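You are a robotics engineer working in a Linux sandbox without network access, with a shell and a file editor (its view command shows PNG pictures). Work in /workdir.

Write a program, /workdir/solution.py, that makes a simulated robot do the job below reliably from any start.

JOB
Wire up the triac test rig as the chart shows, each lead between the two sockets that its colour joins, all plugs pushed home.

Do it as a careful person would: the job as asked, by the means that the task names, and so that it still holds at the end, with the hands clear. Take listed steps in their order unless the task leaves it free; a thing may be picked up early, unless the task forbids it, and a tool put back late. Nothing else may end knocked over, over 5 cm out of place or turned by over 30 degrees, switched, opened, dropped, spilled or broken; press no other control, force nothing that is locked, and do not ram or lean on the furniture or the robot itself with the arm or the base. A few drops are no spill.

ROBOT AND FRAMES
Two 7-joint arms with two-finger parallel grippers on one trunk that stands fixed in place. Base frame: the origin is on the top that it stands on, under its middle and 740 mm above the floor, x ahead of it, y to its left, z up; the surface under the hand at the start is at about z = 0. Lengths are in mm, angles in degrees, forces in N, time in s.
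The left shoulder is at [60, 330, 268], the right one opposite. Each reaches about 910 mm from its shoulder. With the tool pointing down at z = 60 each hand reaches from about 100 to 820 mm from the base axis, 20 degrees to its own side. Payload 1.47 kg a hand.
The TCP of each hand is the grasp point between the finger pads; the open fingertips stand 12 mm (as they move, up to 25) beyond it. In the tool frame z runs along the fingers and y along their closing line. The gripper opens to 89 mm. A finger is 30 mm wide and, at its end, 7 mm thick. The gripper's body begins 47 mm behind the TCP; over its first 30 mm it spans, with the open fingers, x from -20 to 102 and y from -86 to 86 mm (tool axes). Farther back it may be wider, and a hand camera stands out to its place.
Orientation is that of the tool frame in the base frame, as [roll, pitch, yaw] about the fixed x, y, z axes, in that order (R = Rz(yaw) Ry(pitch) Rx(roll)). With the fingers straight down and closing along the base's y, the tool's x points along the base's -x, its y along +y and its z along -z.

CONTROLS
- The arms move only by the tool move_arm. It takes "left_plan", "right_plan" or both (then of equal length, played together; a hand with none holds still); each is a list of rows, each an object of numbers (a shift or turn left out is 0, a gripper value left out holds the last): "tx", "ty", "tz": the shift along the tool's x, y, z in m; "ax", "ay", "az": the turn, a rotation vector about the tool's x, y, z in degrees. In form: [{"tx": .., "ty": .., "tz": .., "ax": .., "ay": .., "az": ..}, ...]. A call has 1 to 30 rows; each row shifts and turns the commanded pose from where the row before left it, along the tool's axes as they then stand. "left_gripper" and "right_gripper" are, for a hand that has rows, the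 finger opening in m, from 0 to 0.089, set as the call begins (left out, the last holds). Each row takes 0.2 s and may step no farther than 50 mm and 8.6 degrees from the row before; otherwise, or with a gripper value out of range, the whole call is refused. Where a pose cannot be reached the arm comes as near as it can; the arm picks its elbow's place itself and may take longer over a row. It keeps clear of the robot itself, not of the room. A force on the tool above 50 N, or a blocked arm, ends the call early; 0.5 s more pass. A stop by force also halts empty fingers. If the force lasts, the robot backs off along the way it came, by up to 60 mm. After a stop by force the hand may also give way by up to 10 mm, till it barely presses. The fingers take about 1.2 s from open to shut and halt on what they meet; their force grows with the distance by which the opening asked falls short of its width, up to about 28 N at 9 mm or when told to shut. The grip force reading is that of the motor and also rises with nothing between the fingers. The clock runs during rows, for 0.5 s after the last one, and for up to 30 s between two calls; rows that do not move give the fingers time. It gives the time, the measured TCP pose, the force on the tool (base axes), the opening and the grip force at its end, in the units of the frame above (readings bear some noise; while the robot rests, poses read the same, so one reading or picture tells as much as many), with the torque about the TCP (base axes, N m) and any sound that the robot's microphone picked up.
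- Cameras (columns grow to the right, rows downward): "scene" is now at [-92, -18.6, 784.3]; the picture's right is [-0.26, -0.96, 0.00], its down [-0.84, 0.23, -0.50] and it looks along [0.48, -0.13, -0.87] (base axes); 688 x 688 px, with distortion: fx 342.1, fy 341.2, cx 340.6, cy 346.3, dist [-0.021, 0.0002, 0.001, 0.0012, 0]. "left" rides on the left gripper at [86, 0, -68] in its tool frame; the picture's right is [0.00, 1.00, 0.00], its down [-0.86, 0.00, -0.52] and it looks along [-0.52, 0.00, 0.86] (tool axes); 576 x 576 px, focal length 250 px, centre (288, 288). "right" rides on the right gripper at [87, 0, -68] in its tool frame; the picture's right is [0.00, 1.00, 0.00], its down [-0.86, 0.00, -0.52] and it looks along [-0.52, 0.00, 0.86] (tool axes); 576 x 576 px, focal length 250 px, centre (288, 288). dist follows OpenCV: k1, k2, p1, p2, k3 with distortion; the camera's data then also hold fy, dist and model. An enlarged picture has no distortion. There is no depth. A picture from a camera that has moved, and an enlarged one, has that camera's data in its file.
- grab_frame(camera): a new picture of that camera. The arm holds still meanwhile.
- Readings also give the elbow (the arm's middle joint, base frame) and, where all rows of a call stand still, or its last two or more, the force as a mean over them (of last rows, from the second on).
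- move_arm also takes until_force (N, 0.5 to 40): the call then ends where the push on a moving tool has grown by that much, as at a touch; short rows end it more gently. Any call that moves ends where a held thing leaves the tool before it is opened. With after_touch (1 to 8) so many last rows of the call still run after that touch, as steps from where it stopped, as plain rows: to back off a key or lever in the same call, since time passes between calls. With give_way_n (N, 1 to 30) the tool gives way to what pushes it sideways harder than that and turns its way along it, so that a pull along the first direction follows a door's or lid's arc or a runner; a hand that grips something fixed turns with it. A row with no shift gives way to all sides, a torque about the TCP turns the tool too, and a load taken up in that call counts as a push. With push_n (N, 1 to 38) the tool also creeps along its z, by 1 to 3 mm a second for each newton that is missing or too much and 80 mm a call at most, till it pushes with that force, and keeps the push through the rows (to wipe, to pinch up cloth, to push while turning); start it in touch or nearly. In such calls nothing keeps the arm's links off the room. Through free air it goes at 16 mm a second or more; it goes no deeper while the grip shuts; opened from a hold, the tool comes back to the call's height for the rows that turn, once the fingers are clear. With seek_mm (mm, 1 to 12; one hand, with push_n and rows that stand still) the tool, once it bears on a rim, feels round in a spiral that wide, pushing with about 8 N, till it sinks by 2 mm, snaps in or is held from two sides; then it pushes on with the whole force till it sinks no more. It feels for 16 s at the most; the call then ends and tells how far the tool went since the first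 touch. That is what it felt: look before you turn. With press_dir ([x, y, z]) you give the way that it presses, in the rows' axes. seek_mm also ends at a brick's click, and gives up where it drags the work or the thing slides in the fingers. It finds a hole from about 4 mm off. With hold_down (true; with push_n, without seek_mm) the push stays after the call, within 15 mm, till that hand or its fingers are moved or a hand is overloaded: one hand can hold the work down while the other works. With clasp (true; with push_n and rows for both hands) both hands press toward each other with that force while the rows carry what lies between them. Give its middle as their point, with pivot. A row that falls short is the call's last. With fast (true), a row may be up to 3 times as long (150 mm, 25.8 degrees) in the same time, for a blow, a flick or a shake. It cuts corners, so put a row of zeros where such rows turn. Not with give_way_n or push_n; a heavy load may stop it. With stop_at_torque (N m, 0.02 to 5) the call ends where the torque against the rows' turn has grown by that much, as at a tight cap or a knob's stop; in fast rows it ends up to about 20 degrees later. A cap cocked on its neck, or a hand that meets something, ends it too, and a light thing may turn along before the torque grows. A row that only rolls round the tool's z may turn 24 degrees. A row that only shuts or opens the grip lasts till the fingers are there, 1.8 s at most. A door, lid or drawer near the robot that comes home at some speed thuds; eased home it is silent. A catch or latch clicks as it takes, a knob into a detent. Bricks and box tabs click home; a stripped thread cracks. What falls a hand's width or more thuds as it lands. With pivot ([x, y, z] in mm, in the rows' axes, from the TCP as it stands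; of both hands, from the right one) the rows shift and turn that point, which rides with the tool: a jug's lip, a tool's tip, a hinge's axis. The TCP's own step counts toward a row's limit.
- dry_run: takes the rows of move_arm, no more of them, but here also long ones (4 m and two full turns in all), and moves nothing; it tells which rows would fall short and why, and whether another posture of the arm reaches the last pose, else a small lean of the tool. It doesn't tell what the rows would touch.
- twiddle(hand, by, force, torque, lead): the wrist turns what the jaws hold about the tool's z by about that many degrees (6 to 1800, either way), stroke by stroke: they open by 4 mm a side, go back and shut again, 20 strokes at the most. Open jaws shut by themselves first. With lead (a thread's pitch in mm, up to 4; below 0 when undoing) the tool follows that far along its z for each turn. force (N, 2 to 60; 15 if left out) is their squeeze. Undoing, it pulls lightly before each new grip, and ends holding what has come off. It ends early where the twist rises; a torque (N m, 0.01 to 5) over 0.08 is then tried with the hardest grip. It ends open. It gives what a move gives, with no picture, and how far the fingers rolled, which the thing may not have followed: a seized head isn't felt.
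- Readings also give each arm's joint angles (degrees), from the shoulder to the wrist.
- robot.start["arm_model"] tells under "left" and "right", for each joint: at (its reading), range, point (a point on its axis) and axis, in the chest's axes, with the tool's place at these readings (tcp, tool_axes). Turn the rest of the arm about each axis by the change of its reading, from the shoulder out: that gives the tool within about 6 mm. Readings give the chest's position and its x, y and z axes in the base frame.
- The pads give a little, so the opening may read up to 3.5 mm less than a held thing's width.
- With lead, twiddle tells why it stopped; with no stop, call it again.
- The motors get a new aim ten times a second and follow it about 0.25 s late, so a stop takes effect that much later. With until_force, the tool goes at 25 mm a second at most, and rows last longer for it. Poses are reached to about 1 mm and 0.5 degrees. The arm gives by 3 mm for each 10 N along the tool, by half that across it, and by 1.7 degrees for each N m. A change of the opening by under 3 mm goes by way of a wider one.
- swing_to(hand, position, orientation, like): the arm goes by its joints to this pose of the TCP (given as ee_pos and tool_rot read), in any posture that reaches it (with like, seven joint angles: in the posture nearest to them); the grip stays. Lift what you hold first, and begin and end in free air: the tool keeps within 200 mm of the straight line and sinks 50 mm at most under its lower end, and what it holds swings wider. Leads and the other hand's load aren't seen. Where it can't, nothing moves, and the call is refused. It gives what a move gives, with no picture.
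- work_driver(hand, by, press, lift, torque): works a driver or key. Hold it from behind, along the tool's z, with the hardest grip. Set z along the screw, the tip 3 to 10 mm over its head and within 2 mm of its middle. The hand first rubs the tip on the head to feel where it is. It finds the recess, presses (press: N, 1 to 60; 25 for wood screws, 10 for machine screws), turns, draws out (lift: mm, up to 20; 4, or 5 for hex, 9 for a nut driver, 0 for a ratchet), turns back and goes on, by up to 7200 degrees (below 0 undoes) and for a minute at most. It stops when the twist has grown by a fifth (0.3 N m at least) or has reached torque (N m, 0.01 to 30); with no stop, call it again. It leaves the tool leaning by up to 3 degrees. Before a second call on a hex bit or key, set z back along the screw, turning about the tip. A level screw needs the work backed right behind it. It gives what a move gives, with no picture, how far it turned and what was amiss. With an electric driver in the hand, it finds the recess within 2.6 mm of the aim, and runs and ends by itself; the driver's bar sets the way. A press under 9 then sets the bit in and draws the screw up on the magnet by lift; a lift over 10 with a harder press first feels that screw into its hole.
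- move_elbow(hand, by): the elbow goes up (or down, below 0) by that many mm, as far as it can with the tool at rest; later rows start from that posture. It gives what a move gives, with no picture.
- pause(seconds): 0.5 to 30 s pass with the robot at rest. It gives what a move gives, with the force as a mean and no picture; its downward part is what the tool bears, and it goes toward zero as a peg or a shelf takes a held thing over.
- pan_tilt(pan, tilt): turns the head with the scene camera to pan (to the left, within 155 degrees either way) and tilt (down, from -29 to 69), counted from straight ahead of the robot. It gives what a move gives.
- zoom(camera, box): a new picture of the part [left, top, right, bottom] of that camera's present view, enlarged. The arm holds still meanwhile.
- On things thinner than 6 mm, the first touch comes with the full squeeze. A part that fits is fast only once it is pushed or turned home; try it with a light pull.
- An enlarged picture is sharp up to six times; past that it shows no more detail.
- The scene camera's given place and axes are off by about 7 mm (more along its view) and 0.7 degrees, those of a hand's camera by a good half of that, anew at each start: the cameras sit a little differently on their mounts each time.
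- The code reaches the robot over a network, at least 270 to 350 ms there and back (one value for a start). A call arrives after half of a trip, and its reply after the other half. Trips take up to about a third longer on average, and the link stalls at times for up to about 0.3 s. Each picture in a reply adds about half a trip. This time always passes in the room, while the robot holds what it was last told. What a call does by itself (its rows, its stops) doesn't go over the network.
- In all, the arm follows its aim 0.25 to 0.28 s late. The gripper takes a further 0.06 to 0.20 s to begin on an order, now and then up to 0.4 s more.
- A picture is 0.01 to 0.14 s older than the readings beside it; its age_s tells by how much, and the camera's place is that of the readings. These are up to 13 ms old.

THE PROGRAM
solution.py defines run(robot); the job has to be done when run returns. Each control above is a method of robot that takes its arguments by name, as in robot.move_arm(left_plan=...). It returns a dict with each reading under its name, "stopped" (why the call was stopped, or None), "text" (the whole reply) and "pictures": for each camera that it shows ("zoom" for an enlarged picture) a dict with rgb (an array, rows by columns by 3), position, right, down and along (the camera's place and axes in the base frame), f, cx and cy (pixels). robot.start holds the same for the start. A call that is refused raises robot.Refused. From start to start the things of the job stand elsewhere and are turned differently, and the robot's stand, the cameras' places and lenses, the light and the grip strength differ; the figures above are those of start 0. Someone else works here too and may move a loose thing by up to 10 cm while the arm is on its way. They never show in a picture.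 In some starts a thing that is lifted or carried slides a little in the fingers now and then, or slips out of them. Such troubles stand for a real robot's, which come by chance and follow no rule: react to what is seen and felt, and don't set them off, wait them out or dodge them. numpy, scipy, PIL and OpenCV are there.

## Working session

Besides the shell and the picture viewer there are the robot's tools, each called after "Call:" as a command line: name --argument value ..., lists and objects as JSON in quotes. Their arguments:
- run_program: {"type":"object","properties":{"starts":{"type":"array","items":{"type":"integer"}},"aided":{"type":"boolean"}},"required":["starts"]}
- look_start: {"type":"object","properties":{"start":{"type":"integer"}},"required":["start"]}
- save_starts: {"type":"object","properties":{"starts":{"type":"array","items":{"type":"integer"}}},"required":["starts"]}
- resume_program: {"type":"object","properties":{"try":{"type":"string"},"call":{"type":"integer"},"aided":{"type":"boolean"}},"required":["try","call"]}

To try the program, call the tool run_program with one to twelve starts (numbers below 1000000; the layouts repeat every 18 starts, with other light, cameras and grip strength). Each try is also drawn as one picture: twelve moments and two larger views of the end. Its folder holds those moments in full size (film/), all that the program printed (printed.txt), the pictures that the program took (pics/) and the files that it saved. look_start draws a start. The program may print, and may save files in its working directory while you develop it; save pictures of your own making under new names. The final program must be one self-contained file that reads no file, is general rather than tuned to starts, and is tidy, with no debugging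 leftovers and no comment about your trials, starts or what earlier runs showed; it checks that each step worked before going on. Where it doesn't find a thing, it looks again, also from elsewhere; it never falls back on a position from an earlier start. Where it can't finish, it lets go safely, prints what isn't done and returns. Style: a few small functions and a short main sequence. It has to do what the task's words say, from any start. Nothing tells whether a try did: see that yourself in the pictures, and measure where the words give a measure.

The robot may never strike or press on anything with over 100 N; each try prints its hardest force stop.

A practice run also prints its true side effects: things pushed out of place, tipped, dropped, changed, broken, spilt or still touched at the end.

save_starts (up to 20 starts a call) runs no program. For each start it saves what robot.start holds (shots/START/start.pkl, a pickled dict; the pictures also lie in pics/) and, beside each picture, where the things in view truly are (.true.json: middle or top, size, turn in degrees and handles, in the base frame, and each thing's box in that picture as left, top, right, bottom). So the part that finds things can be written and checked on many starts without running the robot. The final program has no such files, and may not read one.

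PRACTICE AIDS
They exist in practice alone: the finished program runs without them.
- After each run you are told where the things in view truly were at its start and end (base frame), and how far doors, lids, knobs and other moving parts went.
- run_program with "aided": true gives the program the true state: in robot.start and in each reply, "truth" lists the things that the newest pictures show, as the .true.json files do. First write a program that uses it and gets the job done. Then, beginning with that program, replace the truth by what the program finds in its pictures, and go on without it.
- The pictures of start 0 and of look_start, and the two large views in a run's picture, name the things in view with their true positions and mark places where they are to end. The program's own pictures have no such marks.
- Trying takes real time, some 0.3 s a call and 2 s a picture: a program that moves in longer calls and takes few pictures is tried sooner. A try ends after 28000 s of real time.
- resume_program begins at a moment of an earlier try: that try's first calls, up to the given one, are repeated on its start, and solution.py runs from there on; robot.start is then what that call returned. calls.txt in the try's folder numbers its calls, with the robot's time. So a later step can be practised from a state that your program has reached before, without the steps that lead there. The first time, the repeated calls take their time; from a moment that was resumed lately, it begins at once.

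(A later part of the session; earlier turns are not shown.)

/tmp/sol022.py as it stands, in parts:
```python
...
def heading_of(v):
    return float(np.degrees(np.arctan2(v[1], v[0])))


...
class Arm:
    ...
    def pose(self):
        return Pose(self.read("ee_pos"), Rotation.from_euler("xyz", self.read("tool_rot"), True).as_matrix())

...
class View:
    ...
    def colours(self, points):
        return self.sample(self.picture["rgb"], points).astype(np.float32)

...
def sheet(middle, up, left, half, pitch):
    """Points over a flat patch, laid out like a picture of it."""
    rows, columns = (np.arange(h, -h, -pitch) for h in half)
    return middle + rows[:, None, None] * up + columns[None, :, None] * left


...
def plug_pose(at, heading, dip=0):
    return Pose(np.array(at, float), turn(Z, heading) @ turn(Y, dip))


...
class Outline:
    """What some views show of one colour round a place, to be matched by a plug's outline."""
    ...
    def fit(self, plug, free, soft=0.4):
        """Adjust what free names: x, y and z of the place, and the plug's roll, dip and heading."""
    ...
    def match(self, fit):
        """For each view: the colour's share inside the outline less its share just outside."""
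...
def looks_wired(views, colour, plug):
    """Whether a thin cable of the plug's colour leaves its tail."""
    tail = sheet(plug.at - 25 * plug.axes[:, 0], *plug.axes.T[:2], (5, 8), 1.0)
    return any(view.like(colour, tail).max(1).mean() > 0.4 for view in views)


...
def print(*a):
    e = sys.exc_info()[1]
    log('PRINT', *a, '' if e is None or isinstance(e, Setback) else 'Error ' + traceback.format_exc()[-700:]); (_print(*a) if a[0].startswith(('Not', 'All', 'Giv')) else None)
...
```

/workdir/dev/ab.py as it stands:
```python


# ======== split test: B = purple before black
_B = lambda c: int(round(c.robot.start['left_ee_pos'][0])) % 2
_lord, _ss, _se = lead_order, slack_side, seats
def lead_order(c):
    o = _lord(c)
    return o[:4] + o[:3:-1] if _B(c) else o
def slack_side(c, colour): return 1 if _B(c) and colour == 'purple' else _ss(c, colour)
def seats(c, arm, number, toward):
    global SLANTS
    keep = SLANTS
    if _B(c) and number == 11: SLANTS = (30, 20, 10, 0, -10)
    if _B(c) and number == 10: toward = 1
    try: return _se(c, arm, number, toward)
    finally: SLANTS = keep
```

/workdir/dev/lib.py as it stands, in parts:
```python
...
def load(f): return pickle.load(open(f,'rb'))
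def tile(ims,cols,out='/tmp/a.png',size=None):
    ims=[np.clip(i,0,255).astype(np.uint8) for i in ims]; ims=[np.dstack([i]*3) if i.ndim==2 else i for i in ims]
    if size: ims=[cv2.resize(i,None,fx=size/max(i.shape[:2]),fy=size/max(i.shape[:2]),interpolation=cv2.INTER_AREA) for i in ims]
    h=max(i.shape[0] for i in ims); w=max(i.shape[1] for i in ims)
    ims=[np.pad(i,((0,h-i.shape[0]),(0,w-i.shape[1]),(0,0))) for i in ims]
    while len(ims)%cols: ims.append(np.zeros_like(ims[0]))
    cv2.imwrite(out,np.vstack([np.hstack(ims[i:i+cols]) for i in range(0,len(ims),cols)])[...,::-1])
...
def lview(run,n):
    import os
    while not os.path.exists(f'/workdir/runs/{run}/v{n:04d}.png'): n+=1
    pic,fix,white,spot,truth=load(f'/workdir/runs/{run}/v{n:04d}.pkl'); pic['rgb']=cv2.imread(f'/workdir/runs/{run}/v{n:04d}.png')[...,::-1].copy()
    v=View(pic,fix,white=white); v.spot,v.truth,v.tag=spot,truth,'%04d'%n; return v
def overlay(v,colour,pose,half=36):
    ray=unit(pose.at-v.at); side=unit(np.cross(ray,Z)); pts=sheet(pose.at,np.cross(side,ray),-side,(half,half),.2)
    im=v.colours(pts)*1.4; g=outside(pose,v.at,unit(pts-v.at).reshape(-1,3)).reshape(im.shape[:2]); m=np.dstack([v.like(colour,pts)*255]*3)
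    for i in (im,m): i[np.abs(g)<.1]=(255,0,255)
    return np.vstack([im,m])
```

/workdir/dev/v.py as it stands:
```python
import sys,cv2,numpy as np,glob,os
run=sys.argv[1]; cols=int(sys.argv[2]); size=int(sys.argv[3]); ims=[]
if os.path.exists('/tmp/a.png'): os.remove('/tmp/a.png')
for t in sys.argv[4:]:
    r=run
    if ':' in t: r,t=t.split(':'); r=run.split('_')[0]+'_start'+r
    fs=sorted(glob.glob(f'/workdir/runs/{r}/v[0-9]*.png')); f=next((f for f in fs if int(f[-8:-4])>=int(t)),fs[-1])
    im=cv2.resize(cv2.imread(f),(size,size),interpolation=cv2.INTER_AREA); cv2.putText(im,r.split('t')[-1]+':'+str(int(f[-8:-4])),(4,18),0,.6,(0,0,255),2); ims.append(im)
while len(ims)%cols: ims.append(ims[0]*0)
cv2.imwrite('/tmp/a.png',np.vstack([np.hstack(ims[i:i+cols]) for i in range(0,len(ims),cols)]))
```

View /tmp/a.png

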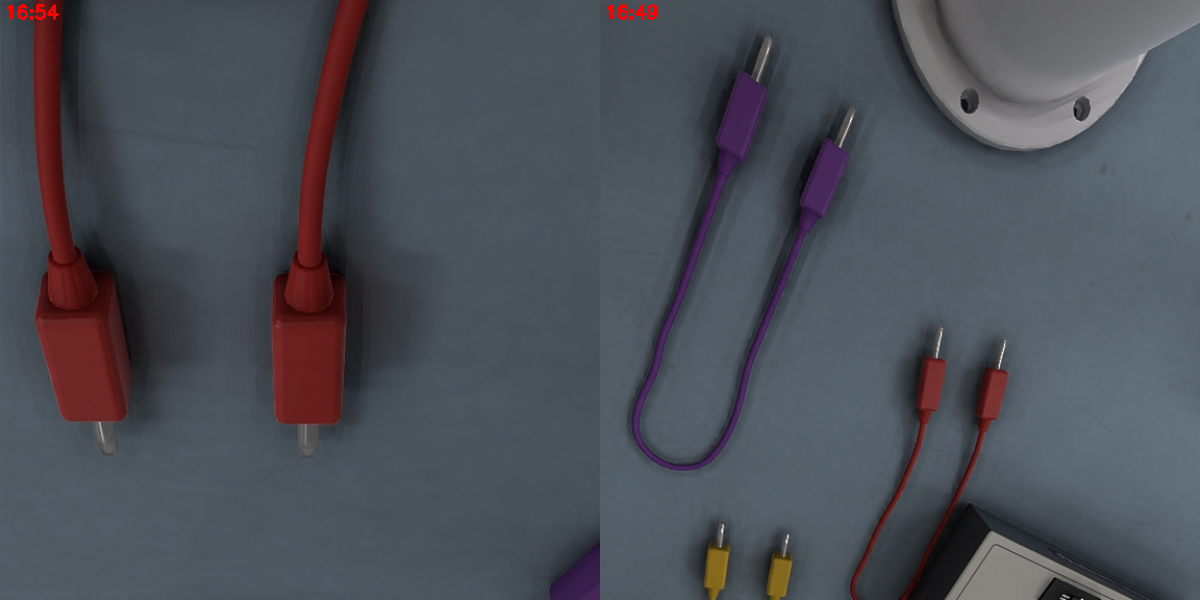

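```bash
cd /workdir/dev; cat > /tmp/t.py <<'EOF'
import sys; sys.path.insert(0,'/workdir/dev')
from lib import *
V=[lview('022_start16',n) for n in (46,49,54)]
p=plug_pose([228,-284,6],200)
o=Outline(V,'red',p); f=o.fit(p,'xyh'); print(f.pose.at,f.spread,f.cost,o.match(f),looks_wired(V,'red',f.pose))
print(V[2].white, V[2].colours(sheet(p.at,X,Y,(3,3),1)).mean((0,1)))
tile([overlay(v,'red',f.pose) for v in V],3)
EOF
python /tmp/t.py; cd ..; for k in 8 9 10 11 16 17; do echo == $k; grep -B3 -E "not between|hang still|square in|no plug is seen hanging" runs/022_start$k/log.txt | grep -E "hanging|PRINT" | cut -c1-170 | awk '{print}' | head -12; done
```

```text
[ 228.1 -284.     6. ] 0.29236692698554323 391.6663730326109 [np.float64(0.9666714662507447), np.float64(0.9474174470083914), np.float64(0.6485526326935722)] True
[140. 136. 130.] [107.4  33.5  31.9]
== 8
[707 1668]   hanging [423. -14. 233.] h296 [0.93, 0.87, 0.96] ['0701', '0704', '0707'] err [ 0.   1.6 -0.9] tilt 58/60 yaw 49/36
[710 1675]   hanging [423. -14. 233.] h297 [0.94, 0.88, 0.96, 0.96] ['0701', '0704', '0707', '0710'] err [-0.2  1.5 -0.8] tilt 58/60 yaw 49/36
[713 1679] PRINT The blue lead: the plug is not between the fingers. 
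[727 1707]   hanging [424. -14. 231.] h328 [0.96, 0.94, 0.96] ['0721', '0724', '0727'] err [-0.4  1.4 -0.1] tilt 60/62 yaw 77/66
[730 1714]   hanging [424. -14. 231.] h328 [0.95, 0.94, 0.96, 0.93] ['0721', '0724', '0727', '0730'] err [-0.4  1.5 -0.1] tilt 60/62 yaw 79/66
[733 1718] PRINT The blue lead: the plug is not between the fingers. 
[747 1745]   hanging [416. -29. 236.] h73 [0.45, 0.44, 0.23] ['0741', '0744', '0747'] err [-3.2  1.2  2.4] tilt 31/60 yaw 78/7
[747 1745] PRINT The blue lead: the plug is not seen to hang still. 
[760 1772]   hanging [416. -29. 236.] h74 [0.44, 0.43, 0.2] ['0754', '0757', '0760'] err [-3.4  1.1  2.4] tilt 31/60 yaw 78/7
[760 1772] PRINT The blue lead: the plug is not seen to hang still. 
== 9
[78 164]   hanging [380. -44. 210.] h88 [0.93, 0.88, 0.97] ['0072', '0075', '0078'] err [ 0.6 -0.6  0. ] tilt 3/1 yaw 88/87
[81 169]   hanging [380. -44. 211.] h86 [0.92, 0.96, 0.96, 0.98] ['0072', '0075', '0078', '0081'] err [0.2 0.2 1.4] tilt 2/1 yaw 86/87
[84 173] PRINT The red lead: the plug is not between the fingers. 
[98 203]   hanging [398. -50. 210.] h115 [0.96, 0.88, 0.94] ['0092', '0095', '0098'] err [ 0.2 -0.7  0.5] tilt 2/1 yaw 25/27
[101 209]   hanging [399. -50. 210.] h114 [0.96, 0.96, 0.95, 0.95] ['0092', '0095', '0098', '0101'] err [-0.1 -1.   0.7] tilt 2/1 yaw 24/27
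[104 213] PRINT The red lead: the plug is not between the fingers. 
[523 1194]   hanging [419. -54. 193.] h125 [0.78, 0.85, 0.03] ['0517', '0520', '0523'] no truth
[523 1194] PRINT The black lead: the plug is not seen to hang still. 
[626 1470] PRINT The purple lead: no plug is seen hanging. 
== 10
[382 901]   hanging [433. -34. 199.] h48 [0.62, 0.65, 0.0] ['0376', '0379', '0382'] no truth
[382 901] PRINT The green lead: the plug is not seen to hang still. 
== 11
[111 233]   hanging [389.  -8. 219.] h303 [0.93, 0.95, 0.95, 0.92] ['0101', '0104', '0107', '0111'] err [-0.8  0.7 -0. ] tilt 27/26 yaw 38/33
[114 237] PRINT The red lead: the plug is not between the fingers. 
[209 464] PRINT The yellow lead: no plug is seen hanging. 
[219 485] PRINT The yellow lead: no plug is seen hanging. 
[229 507] PRINT The yellow lead: no plug is seen hanging. 
[239 529] PRINT The yellow lead: no plug is seen hanging. 
[249 551] PRINT The yellow lead: no plug is seen hanging. 
[259 572] PRINT The yellow lead: no plug is seen hanging. 
[269 593] PRINT The yellow lead: no plug is seen hanging. 
[338 795]   hanging [412. -33. 227.] h136 [0.97, 0.97, 0.84] ['0332', '0335', '0338'] err [ 0.1 -0.3  0.7] tilt 11/12 yaw 46/51
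[341 800]   hanging [412. -33. 227.] h47 [0.95, 0.96, 0.94, 0.97] ['0332', '0335', '0338', '0341'] err [0.3 0.6 0.3] tilt 11/12 yaw 47/51
[347 810] PRINT The blue lead: the plug does not sit square in the fingers. 
== 16
[442 1033]   hanging [418. -21. 216.] h114 [0.59, 0.72, 0.48] ['0436', '0439', '0442'] err [-1.8 -0.1  0.8] tilt 22/17 yaw 20/52
[442 1033] PRINT The green lead: the plug is not seen to hang still. 
== 17
[69 149]   hanging [395. -19. 216.] h97 [0.96, 0.86, 0.96] ['0063', '0066', '0069'] err [ 0.7 -0.4  0.2] tilt 4/5 yaw 7/5
[72 154]   hanging [395. -18. 216.] h96 [0.94, 0.94, 0.96, 0.94] ['0063', '0066', '0069', '0072'] err [ 0.7 -0.5  0.3] tilt 4/5 yaw 6/5
[77 162] PRINT The red lead: the plug does not sit square in the fingers. 
```

View /tmp/a.png

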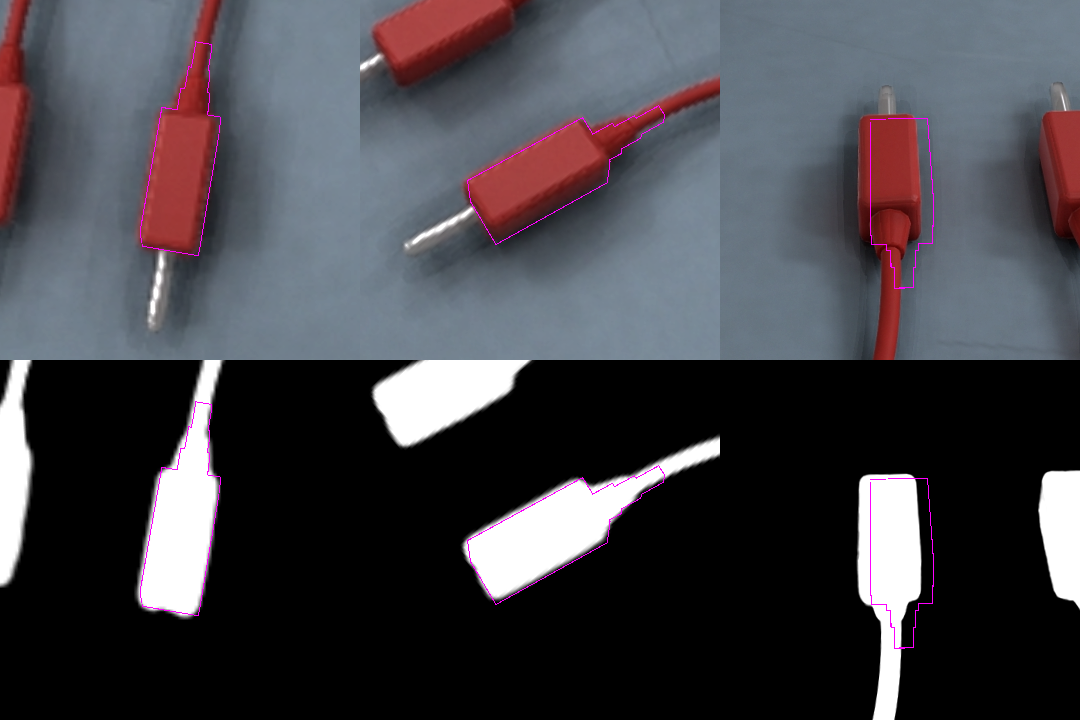

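```bash
cd /workdir; python dev/v.py 022_start8 5 390 8:713 9:84 9:104 11:114 11:477 9:517 9:520 9:523 9:623 9:626 10:376 10:379 10:382 11:344 17:75 16:436 16:439 16:442 8:741 8:747; grep -A12 "^\[43[0-9] " runs/022_start11/log.txt | grep -E "hanging|plan|PRINT" | cut -c1-150 | sort -u | head -5;  sed -n '/MEND red/,/PUTASIDE/p' runs/022_start11/log.txt | grep -E "hanging|plan|PRINT|HAND" | cut -c1-150 | sed -n '4,16p'
```

```text
[450 1094]   hanging [393. -41. 183.] h115 [0.95, 0.85, 0.87] ['0444', '0447', '0450'] err [ 1.   0.2 -0.1] tilt 10/11 yaw 25/25
[450 1094]   plan 0.1s None [393. -41. 183.] h115 awk 5
[453 1100]   hanging [393. -41. 183.] h116 [0.93, 0.92, 0.94, 0.93] ['0444', '0447', '0450', '0453'] err [ 1.   0.2 -0. ] tilt 10/11 yaw 25/25
[471 1130]   hanging [396. -12. 229.] h52 [0.92, 0.96, 0.83] ['0465', '0468', '0471'] err [ 1.5 -1.  -1.4] tilt 63/65 yaw 7/42
[471 1130]   plan 0.1s None [396. -12. 229.] h52 awk 3
[458 1108]  HANDOVER right
[471 1130]   hanging [396. -12. 229.] h52 [0.92, 0.96, 0.83] ['0465', '0468', '0471'] err [ 1.5 -1.  -1.4] tilt 63/65 yaw 7/42
[471 1130]   plan 0.1s None [396. -12. 229.] h52 awk 3
[474 1136]   hanging [396. -12. 229.] h52 [0.91, 0.95, 0.82, 0.95] ['0465', '0468', '0471', '0474'] err [ 1.  -0.5 -1.1] tilt 64/65 yaw 10/42
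[477 1140] PRINT The red lead: the plug is not between the fingers. 
[491 1164]   hanging [396.   1. 227.] h49 [0.92, 0.96, 0.81] ['0485', '0488', '0491'] err [ 0.5 -1.2 -0.5] tilt 66/67 yaw 89/38
[491 1164]   plan 0.1s None [396.   1. 227.] h49 awk 3
[494 1171]   hanging [396.   0. 227.] h50 [0.91, 0.95, 0.81, 0.93] ['0485', '0488', '0491', '0494'] err [ 1.   0.2 -0.2] tilt 65/67 yaw 2/39
[497 1175] PRINT The red lead: the plug is not between the fingers. 
[511 1199]   hanging [396.   3. 227.] h48 [0.92, 0.96, 0.8] ['0505', '0508', '0511'] err [ 0.6 -0.6 -0.5] tilt 65/67 yaw 87/38
[511 1199]   plan 0.1s None [396.   3. 227.] h48 awk 3
[514 1206]   hanging [396.   3. 227.] h48 [0.93, 0.95, 0.84, 0.96] ['0505', '0508', '0511', '0514'] err [ 0.3 -0.3 -0.3] tilt 66/67 yaw 89/38
[517 1210] PRINT The red lead: the plug is not between the fingers. 
```

View /tmp/a.png

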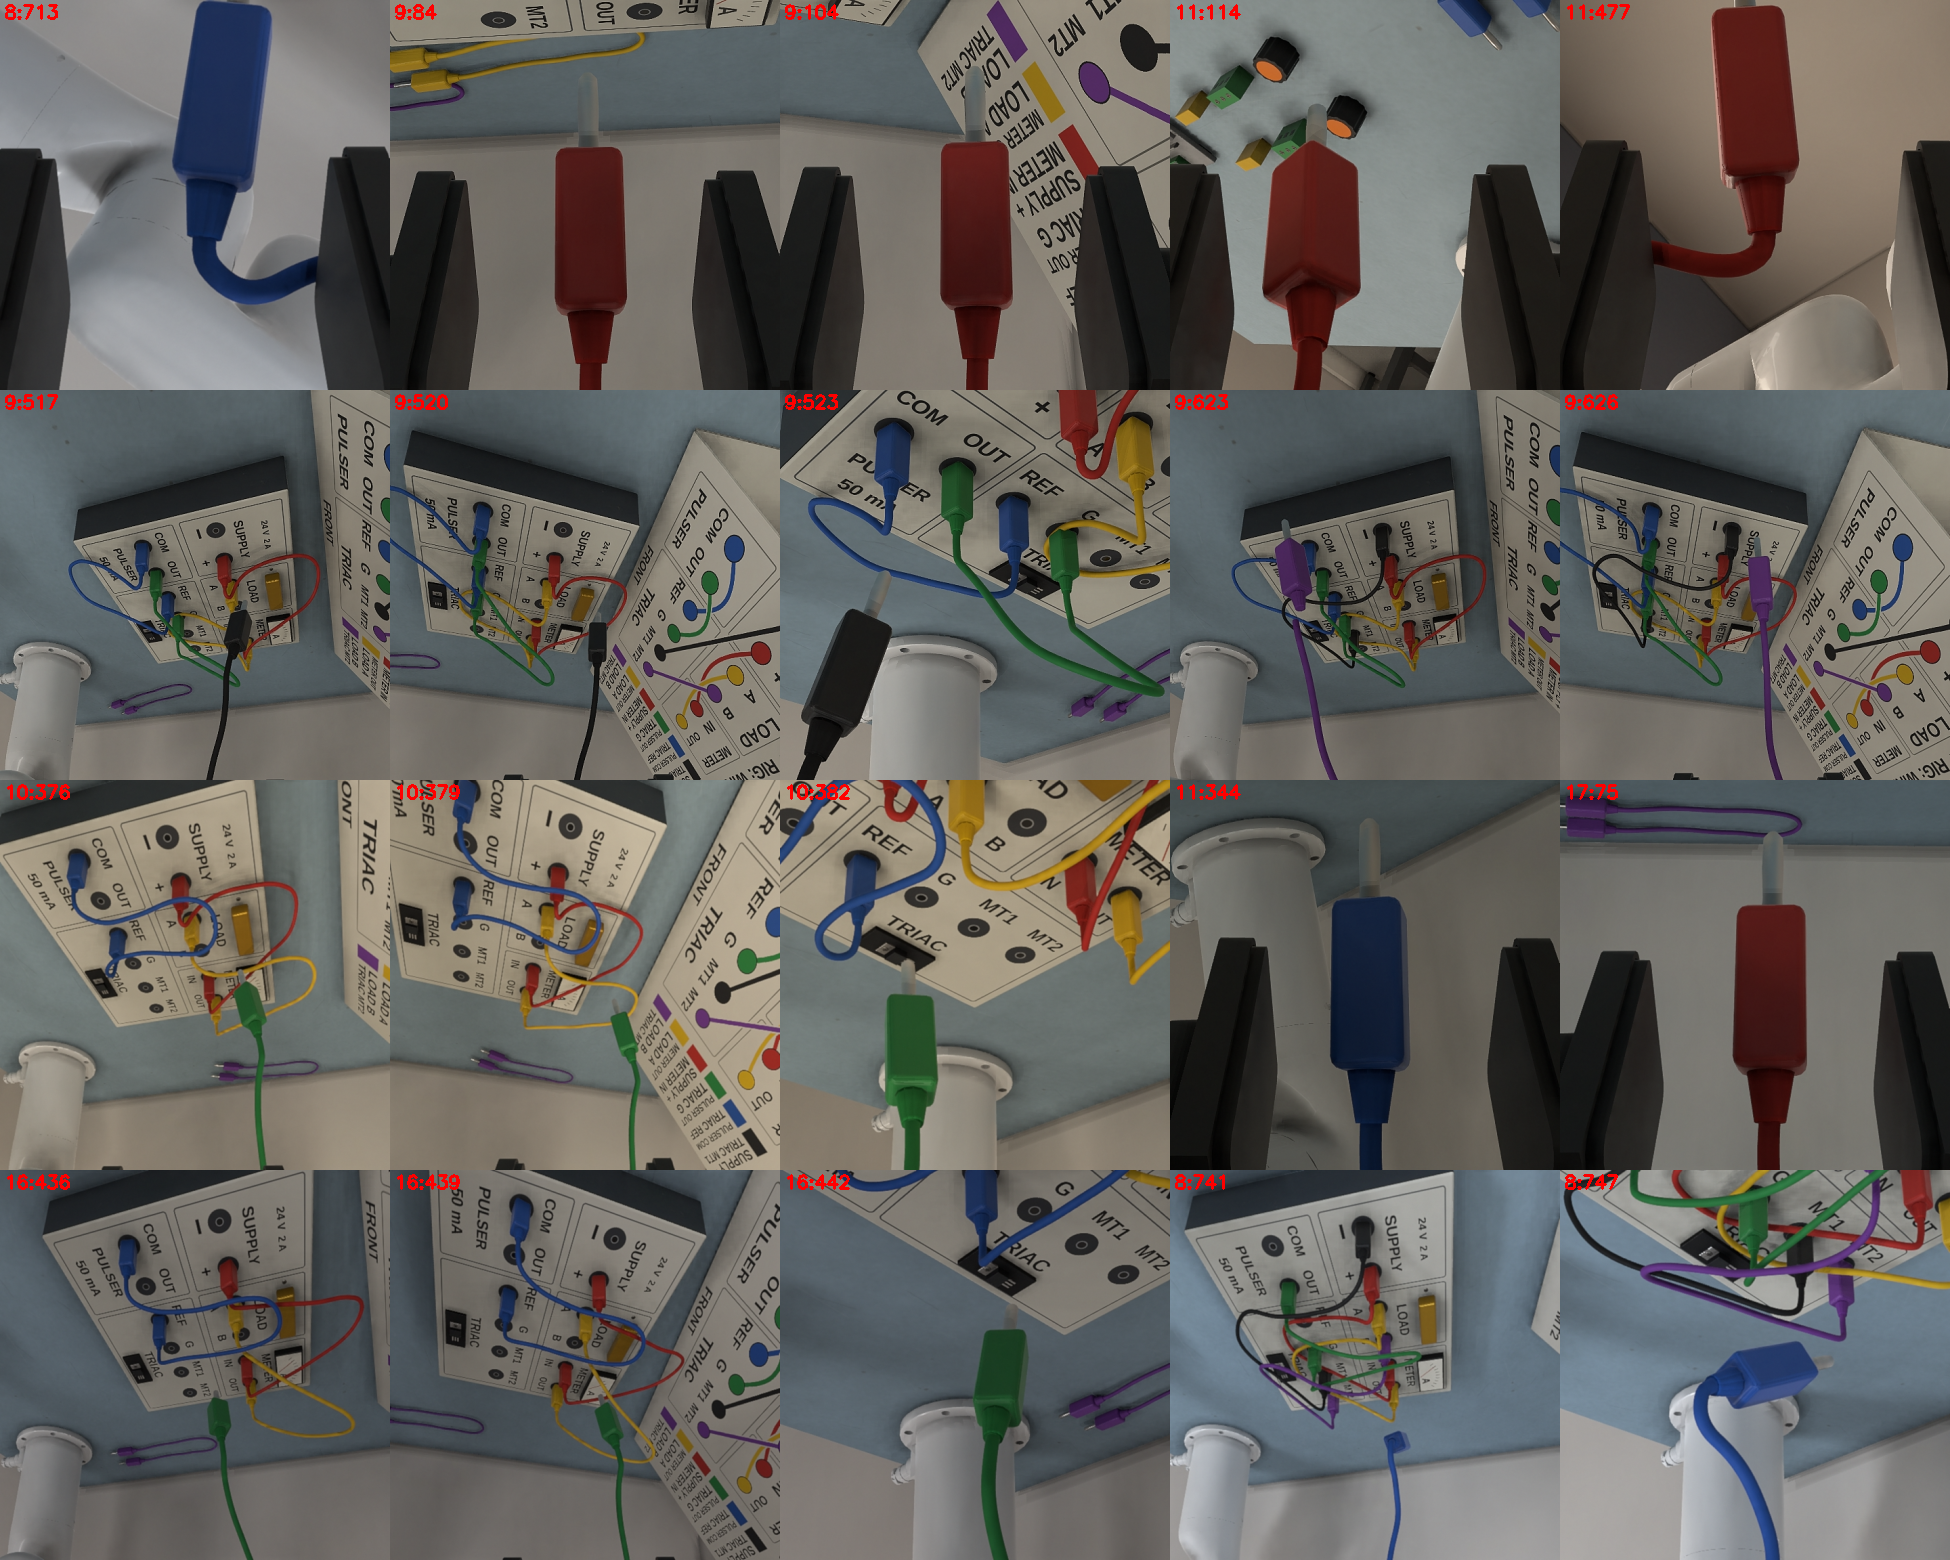

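```bash
cd /workdir/dev; cat > /tmp/t.py <<'EOF'
import sys; sys.path.insert(0,'/workdir/dev')
from lib import *
ims=[]
for run,col,n,g in (('022_start9','red',84,81),('022_start9','red',104,101),('022_start11','red',114,111),('022_start11','blue',344,341),('022_start17','red',75,72)):
    v=lview(run,n); v.on_hand=False
    t=[x for x in v.truth if x['name']==col+' plug' and x['centre'][2]<300]
    # tool pose from the camera
    ax=np.array([v.picture[k] for k in ('right','down','along')]).T
    print(n,t, v.spot, load(f'/workdir/runs/{run}/v{n:04d}.pkl')[1])
    V=[lview(run,g-k) for k in (9,6,3,0)] if n!=114 else [lview(run,k) for k in (101,104,107,111)]
    best=None
    fits=[Outline(V,col,plug_pose(v.spot,h,90),5).fit(plug_pose(v.spot,h,90),'xyzrdh') for h in (heading_of(v.at-v.spot),)]
    p=fits[0].pose
    o=Outline([v],col,p,6); f=o.fit(p,'xyz'); print('   ',(f.pose.at-p.at)@p.axes,f.spread,o.match(f))
    ims.append(overlay(v,col,f.pose))
tile(ims,5)
EOF
python /tmp/t.py; grep -E "caught" ../runs/022_start*/log.txt | awk '{print $NF}' | sort -n | uniq -c | tr '\n' ';'; grep -E "caught" ../runs/022_start*/log.txt | awk '{print int($(NF-1))}' | sort -n | uniq -c | tr '\n' ';'
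```

```text
84 [{'name': 'red plug', 'centre': [379.0, -62.0, 205.0], 'size': [12.0, 12.0, 52.0], 'yaw': -94.0, 'tilt': 1, 'foot_top_z': [179.0, 231.0]}] [379.8 -43.7 210.8] [ 0.4  0.2 -4.9 -0.4  0.1  0.2]
    [  3.1  -1.6 -22.8] 0.3125856052674354 [np.float64(0.7654366094263793)]
104 [{'name': 'red plug', 'centre': [405.0, -65.0, 204.0], 'size': [12.0, 12.0, 52.0], 'yaw': -63.0, 'tilt': 1, 'foot_top_z': [178.0, 230.0]}] [398.6 -50.1 210.1] [ 0.4  0.2 -4.9 -0.4  0.1  0.2]
    [  2.3  -0.9 -19.8] 0.19778837969860424 [np.float64(0.7557821890366053)]
114 [{'name': 'red plug', 'centre': [386.0, 12.0, 212.0], 'size': [12.0, 12.0, 52.0], 'yaw': -4.0, 'tilt': 29, 'foot_top_z': [185.0, 238.0]}] [389.3  -7.9 218.6] [ 1.2  5.5  3.6  0.3  0.3 -0.1]
    [  7.2   6.9 -29.6] 0.8314449524746854 [np.float64(0.7153447418409888)]
344 [{'name': 'blue plug', 'centre': [406.0, -41.0, 220.0], 'size': [12.0, 12.0, 52.0], 'yaw': -123.0, 'tilt': 11, 'foot_top_z': [193.0, 247.0]}] [412.2 -32.9 226.5] [-3.1 -1.1 -0.2  0.3 -0.3 -0.1]
    [  3.7   0.9 -13.4] 0.21542268134077897 [np.float64(0.8488308073370815)]
75 [{'name': 'red plug', 'centre': [398.0, -32.0, 209.0], 'size': [12.0, 12.0, 52.0], 'yaw': -82.0, 'tilt': 4, 'foot_top_z': [183.0, 236.0]}] [395.3 -18.5 216.3] [ 2.1  4.5 -3.7 -0.1  0.  -0.2]
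    [  4.7  -1.3 -13.5] 0.11967346934008827 [np.float64(0.8205036931565364)]
      6 slipped.;      1 11.6;      5 11.7;     22 11.8;     27 11.9;     31 12.0;     25 12.1;     11 12.2;      6 12.3;      1 12.4;      1 12.6;    119 0;      6 4;      5 5;      3 6;      3 7;
```

View /tmp/a.png

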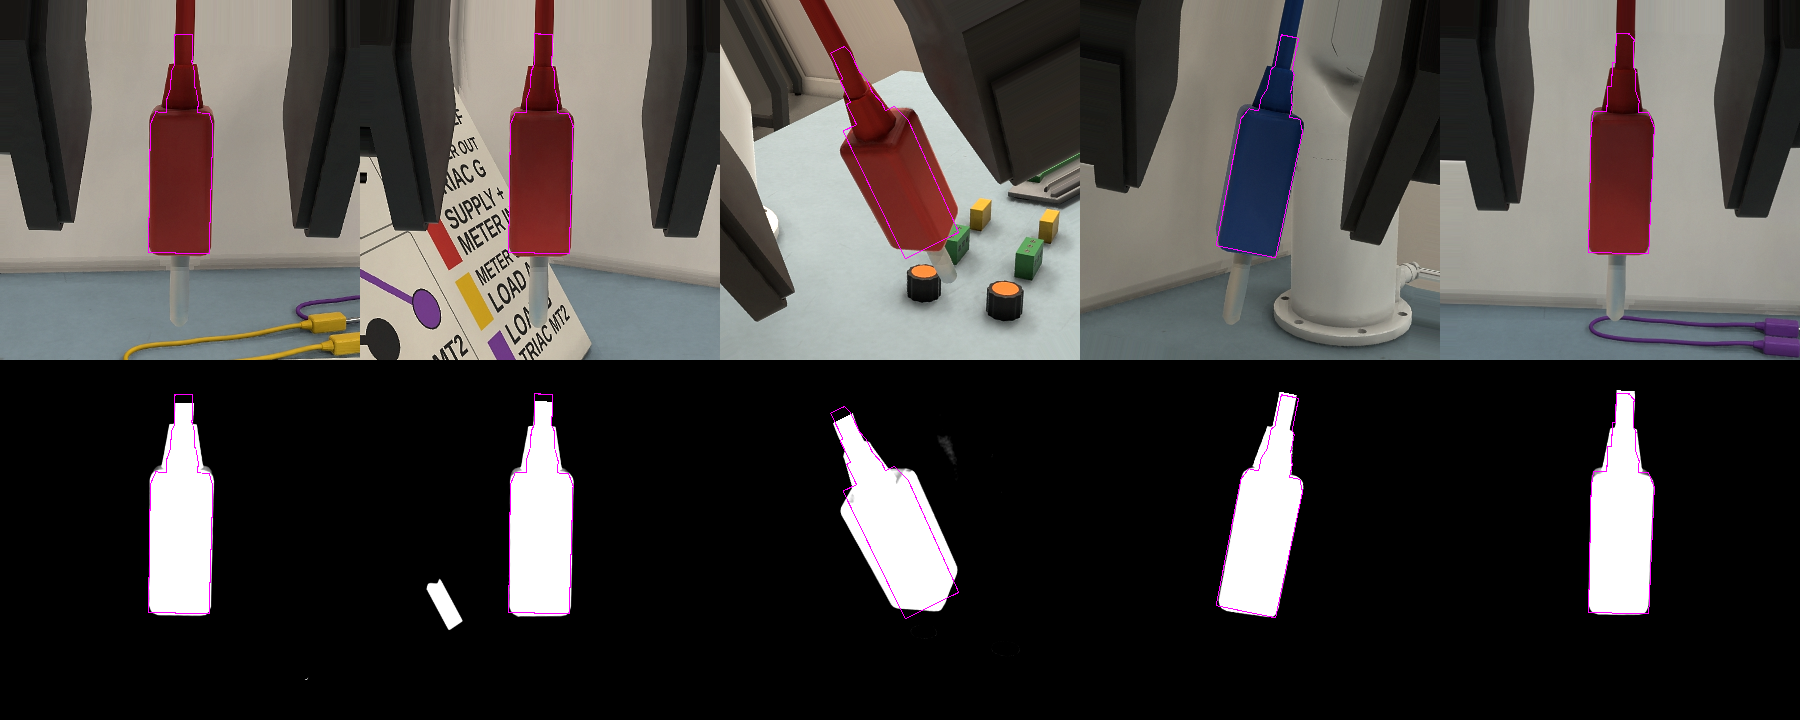

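```bash
cd /workdir; python dev/v.py 022_start11 7 260 206 216 226 236 246 256 266 471 491 511 531 551 571 591; sed -n '209,222p' runs/022_start11/calls.txt | tr '\n' ';'; echo; grep -B8 -A8 "no way to the sockets" runs/022_start6/log.txt | cut -c1-180;  grep -B4 -A12 "arm was blocked" runs/022_start6/log.txt | cut -c1-260; cat dev/t_kin.py
```

```text
209 464.2 s zoom;210 466.3 s move_arm;211 472.3 s swing_to;212 473.6 s swing_to;213 474.7 s move_arm;214 480.2 s swing_to;215 481.4 s move_arm;216 481.7 s zoom;217 484.0 s move_arm;218 485.0 s move_arm;219 485.3 s zoom;220 487.5 s move_arm;221 493.5 s swing_to;222 495.3 s swing_to;
[609 1501]   caught pushed 5.1 12.1
[609 1501]  HANDOVER right
[612 1509]  CATCH right
[622 1521]   hanging [415.  -5. 221.] h303 [0.88, 0.85, 0.92] ['0616', '0619', '0622'] no truth
[622 1521]   plan 0.1s None [415.  -5. 221.] h303 awk 10
[625 1527]   hanging [415.  -5. 221.] h304 [0.87, 0.89, 0.89, 0.9] ['0616', '0619', '0622', '0625'] no truth
[630 1535]   caught pushed 5.8 12.2
[630 1535]  PLUGIN
[630 1535] PRINT The purple lead: the hands find no way to the sockets. 
[630 1535]  HANDOVER left
[633 1544]  CATCH left
[645 1568]   hanging [435. -23. 226.] h44 [0.85, 0.81, 0.87] ['0639', '0642', '0645'] err [-0.6  0.3  0.6] tilt 38/38 yaw 56/44
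[645 1568]   plan 0.1s None [435. -23. 226.] h44 awk 5
[648 1574]   hanging [434. -23. 226.] h45 [0.77, 0.86, 0.86, 0.91] ['0639', '0642', '0645', '0648'] err [-0.1  0.4  0.5] tilt 38/38 yaw 57/44
[653 1582]   caught pushed 0.0 11.9
[653 1582]  PLUGIN
[654 1585]    swivel right [-17.   1.  23.   0.  -5.  -1.   3.] [ 0.  -0.1  0.2]
[188 416]   caught pushed 0.0 12.0
[188 416]  PLUGIN
[189 419]    swivel right [ -2. -13.   4.   2.  -5.   7.  15.] [-0.2 -0.3  0.1]
[189 419]   seats 1.1s bow 50 ['[417. -90.  62.] h95', '[ 408. -204.   62.] h255']
[192 427]     @plug_in move_ {'until_force': 6} row 7 (right hand): the arm was blocked [] ('l', array([435., -65., 251.]), array([ 0. ,  0.2, -0.8])) ('r', array([ 422., -227.,  253.]), array([0. , 0.3, 0.3]))
[192 427]   DRAWOUT
[202 443] PRINT The yellow lead: the hands meet something on their way down. 
[202 443]  PLUGIN
[202 443]   seats 2.4s bow 30 ['[417. -90.  62.] h85', '[ 408. -204.   62.] h255']
[208 460]   INHAND over left err [ 1.7  0.  -4.7] tilt 0/2 yaw 85/85 open 12.2 24.9 F [ 0.1 -0.1  0.2]
[210 463]     @feel_for_socket move_ {'until_force': 3} row 4 (left hand): the force on the too [] ('l', array([419., -78.,  96.]), array([0.9, 0.2, 0.4]))
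[211 471]     @_pr move_ {'push_n': 9, 'seek_mm': 8} row 2 (left hand): it sank and bears ag ['touch: [-0.1, -4.2, -10.8]'] ('l', array([418., -82.,  85.]), array([ 0.1, -0.4,  0.2]))
[212 472]     press 9 from [ 0.4  0.3 14.5] by [ -0.6  -4.2 -10.7] F [0.6 0.  0. ]
[213 475]     @_pr move_ {'push_n': 22, 'give_way_n': 2}  ['heard: snap']
[214 476]     press 22 from [-0.3 -4.2  4. ] by [ 0.3  0.5 -5.4] F [ 0.1 -0.4  0.7]
[214 476]   PUSH True [ 0.  -3.9 -1.2] F [ 0.1 -0.4  0.7] open 12.2
[216 477]   INHAND over right err [-2.8  0.3  0.6] tilt 0/1 yaw 75/75 open 12.0 24.7 F [-0.3 -0.3  0.1]
# kinematic dry run of the whole job with a fake robot:  t_kin.py "[0,3]" seed [v]   env M=meeting  X=1 also tests mend/lay_down
exec(open('/workdir/dev/t_plan0.py').read().split("if __name__")[0])
import os
rng=np.random.default_rng(int(sys.argv[2]) if len(sys.argv)>2 else 0)
def setq(c,arm,q):
    p=arm.links(q)[1]; s=arm.side
    c.reply={**c.reply,s+'_joint angles':q,s+'_ee_pos':p.at,s+'_tool_rot':Rotation.from_matrix(p.axes).as_euler('xyz',True)}
STAT={}
def call(c,name,**k):
    c.reply={**c.reply,'stopped':None,'text':'snap'}; c.heard='snap'
    if name=='swing_to': setq(c,getattr(c,k['hand']),np.array(k['like'])); STAT['t']+=3
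    if name=='move_arm':
        n=max(len(k.get(a.side+'_plan',[])) for a in c.arms); STAT['t']+=.2*n+.9
        for i in range(n):
            for a in c.arms:
                rows=k.get(a.side+'_plan')
                if not rows or not rows[i]: continue
                r=list(rows[i].values()); g=compose(a.pose,Pose(np.array(r[:3])*1000,spin(np.radians(r[3:])))); q=a.solve(a.joints,g,12)
                assert length(r[:3])<.05 and length(r[3:])<8.6
                if q is None or (q<LOW-3).any() or (q>HIGH+3).any(): print('   !! short',STAT['step'],a.side,a.joints.round()); raise Setback('short')
                setq(c,a,q); a.cell.reply[a.side+'_ee_pos']=g.at
                if i%3==0:
                    rm=a.room([q],20)
                    if rm<-4 and STAT.get('said')!=STAT['step']: STAT['said']=STAT['step']; print('   !! room %.0f'%rm,STAT['step'],a.side,a.pose.at.round(),q.round())
            ends=[a.plug for a in c.arms if a.hold]
            if len(ends)==2:
                d=length(ends[0].at-45*ends[0].axes[:,0]-ends[1].at+45*ends[1].axes[:,0]); STAT['d'][STAT['step']]=max(STAT['d'].get(STAT['step'],0),round(d))
        for a in c.arms:
            if a.side+'_gripper' in k: g=k[a.side+'_gripper']*1000; c.reply[a.side+'_opening']=max(g,12); c.reply[a.side+'_gripper_force']=28*(g==0)
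    return c.reply
Cell.call=call
class NV: pass
Arm.snap=lambda *a: NV()
track_rig=lambda c: False
def take(cell,arm,colour,pick):
    arm.swing([pick.posture]); g=compose(pick.plug.pose,pick.hold); arm.move(backed(g,90),g); arm.hold,arm.ready=pick.hold,False; arm.grip(0)
    z=pick.hold.axes; print('  ',colour,arm.side[0],pick.plug.pose.at[:2].round(),'lean %.0f'%np.degrees(np.arcsin(z[0,2])),'flip'*int(z[0,0]<0),'shift %.0f'%(pick.hold.at+25.5*z[:,2])[0],'open %.0f'%pick.opening,end=' ')
HP=[None]; TILT=float(os.environ.get('TILT',12)); KEEP=[None]
def plug_spots_(*a):
    if KEEP[0] is not None: KEEP[0]=None; return [HP[0]]
    c=STAT['c']; at=a[2].at+rng.normal(0,[16,16,8]); p=plug_pose(at,rng.uniform(0,360),90); HP[0]=Pose(at,spin(np.radians(rng.normal(0,TILT,3)))@p.axes); return [HP[0]]
def wrap(n):
    f=globals()[n]
    def g(*a,**k): STAT['step']=n; return f(*a,**k)
    globals()[n]=g
for n in('catch','hand_over','plug_in','pick_up','mend','lay_down','views_of_rig'): wrap(n)
_pc=plan_catch
def plan_catch(c,arm,plug,angles):
    a,s=_pc(c,arm,plug,angles)
    if a is not None: KEEP[0]=a; HP[0]=s; _p('turn',a,end=' ')
    return a,s
_lo=lowering
def lowering(c,s,b): STAT['bow']=b; return _lo(c,s,b)
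_pl=plan_lowering
def plan_lowering(c,col):
    t=time.time(); r=_pl(c,col); STAT['spread']=[round(heading_of(-w[0].axes[:,2]@c.rig.axes)%360) for w in r[1].values()],round(time.time()-t); return r
_mr=Cell.make_room
def mr(c,ways,opening=OPEN):
    q0=[a.joints for a in c.arms]; r=_mr(c,ways,opening)
    for a,q in zip(c.arms,q0):
        if length(a.joints-q)>1: _p('[sw %s %s %.0f]'%(STAT['step'][:4],a.side[0],length(a.joints-q)),end='')
    if not r and VERB:
        paths = in_step([[arm.pose] + way for arm, way in ways.items()], 25)
        P={arm: arm.follow(arm.joints, path[1:]) for arm, path in zip(ways, paths)}
        for a in ways:
            for i,q in enumerate(P[a]):
                o=P[a.other][i] if a.other in P else a.other.joints
                if q is None or (q<LOW).any() or (q>HIGH).any(): print('      no',STAT['step'],a.side,i,len(P[a]),'limit',P[a][i-1]); break
                if o is not None and (o>LOW).all() and (o<HIGH).all() and a.room([q],opening,[o])<=0:
                    B=a.balls(q,opening); sp=gaps(B[:,:3],c.obstacles())-B[:,3]; k=sp.argmin()
                    print('      no',STAT['step'],a.side,i,len(P[a]),'room %.0f'%a.room([q],opening,[o]),'obst ball',k,B[k].round(),'%.0f'%sp[k],'other %.0f'%apart(B[None],a.other.balls(o,OPEN)[None]),q.round()); break
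    return r
VERB=len(sys.argv)>3
Cell.make_room=mr
if 'M' in os.environ: MEETING[:]=eval(os.environ['M'])
_p=print
def print(*a,**k):
    if 'lead:' in str(a[0]):
        STAT['n']=STAT.get('n',0)+1; _p('\n     **',*a,*([(x.pose.at.round(),x.joints.round(),x.room([x.joints])) for x in STAT['c'].arms] if VERB else []),end=' ')
        if STAT['n']%3==0: raise StopIteration
    else: _p(*a,**k)
if 'PB' in os.environ: exec(open('/workdir/dev/ab.py').read()); _B=lambda c:1
real=(plug_spots,rough_plug,Outline)
class FO:
    def __init__(s,*a): pass
    def match(s,f): return [1,1]
    def fit(s,p,*f): return Fit(p,0,0)
fit_hanging=lambda v,c,p,rolls=0:p
for s in eval(sys.argv[1]):
    plug_spots,rough_plug,Outline=real
    c,V=fake_cell(s); STAT.update(t=0,d={},c=c); print(s,c.rig.at.round(),round(heading_of(c.rig.axes[:,0])),'wall',round(c.wall)); T0=time.time()
    for a in c.arms: setq(c,a,REST[a.side])
    P={}
    for side,spot,cols in(('right',np.array([280,-380,6.]),("red","yellow","purple")),('left',np.array([280,120,6.]),("black","blue","green"))):
        vs=[V[side+'z0'],V[side+'z1']]; note_floor(c,vs)
        for col in cols:
            ps=[settle(c,col,vs,rough_plug(vs,col,h,range(0,-95,-3),'xyzh')) for h in plug_spots(vs[0],col,plug_pose(spot,0),260) if vs[1].sees(h.at+CROSS).all()]
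            P[col]=sorted(filter(None,ps),key=lambda p:p.crowding)
    plug_spots,rough_plug,Outline=plug_spots_,(lambda v,c,h,*a:h),FO
    search=lambda c,col:[P[col]]
    order=lead_order(c)
    for col in order:
        STAT['colour']=col
        if not P[col]: print('  ',col,'not in the stored views'); c.plugged.update({m:0 for m in c.wiring[col]}); continue
        STAT['n']=0
        with suppress(StopIteration): wire_lead(c,col)
        print('spread',STAT.get('spread'),[m in c.plugged and round(heading_of(c.seats[m].axes[:,2])%360) for m in c.wiring[col]],'bow',STAT.get('bow'),flush=True)
        for a in c.arms: a.hold=None
        try: check_plugs(c)
        except Setback as e: print('   check:',e)
        for a in c.arms: setq(c,a,REST[a.side])
    print('   t',round(STAT['t']),STAT['d'],'cpu',round(time.time()-T0))
    if 'X' in os.environ:
        for col in order:
            for arm,m in zip(c.arms,c.wiring[col]):
                if m not in c.seats: continue
                c.plugged[m]=4; c.setbacks=0
                try: mend(c,col); _p(m,round(heading_of(-arm.pose.axes[:,2]@c.rig.axes)%360),end='; ')
                except Setback as e: _p(m,e,end='; '); c.plugged[m]=0
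        for arm in c.arms:
            rest(c); arm.hold=UPRIGHT; arm.grip(0)
            try: lay_down(c,arm); _p('laid',arm.side,end=' ')
            except Setback as e: _p('lay',arm.side,e)
            withdraw(c,arm)
        _p()
```

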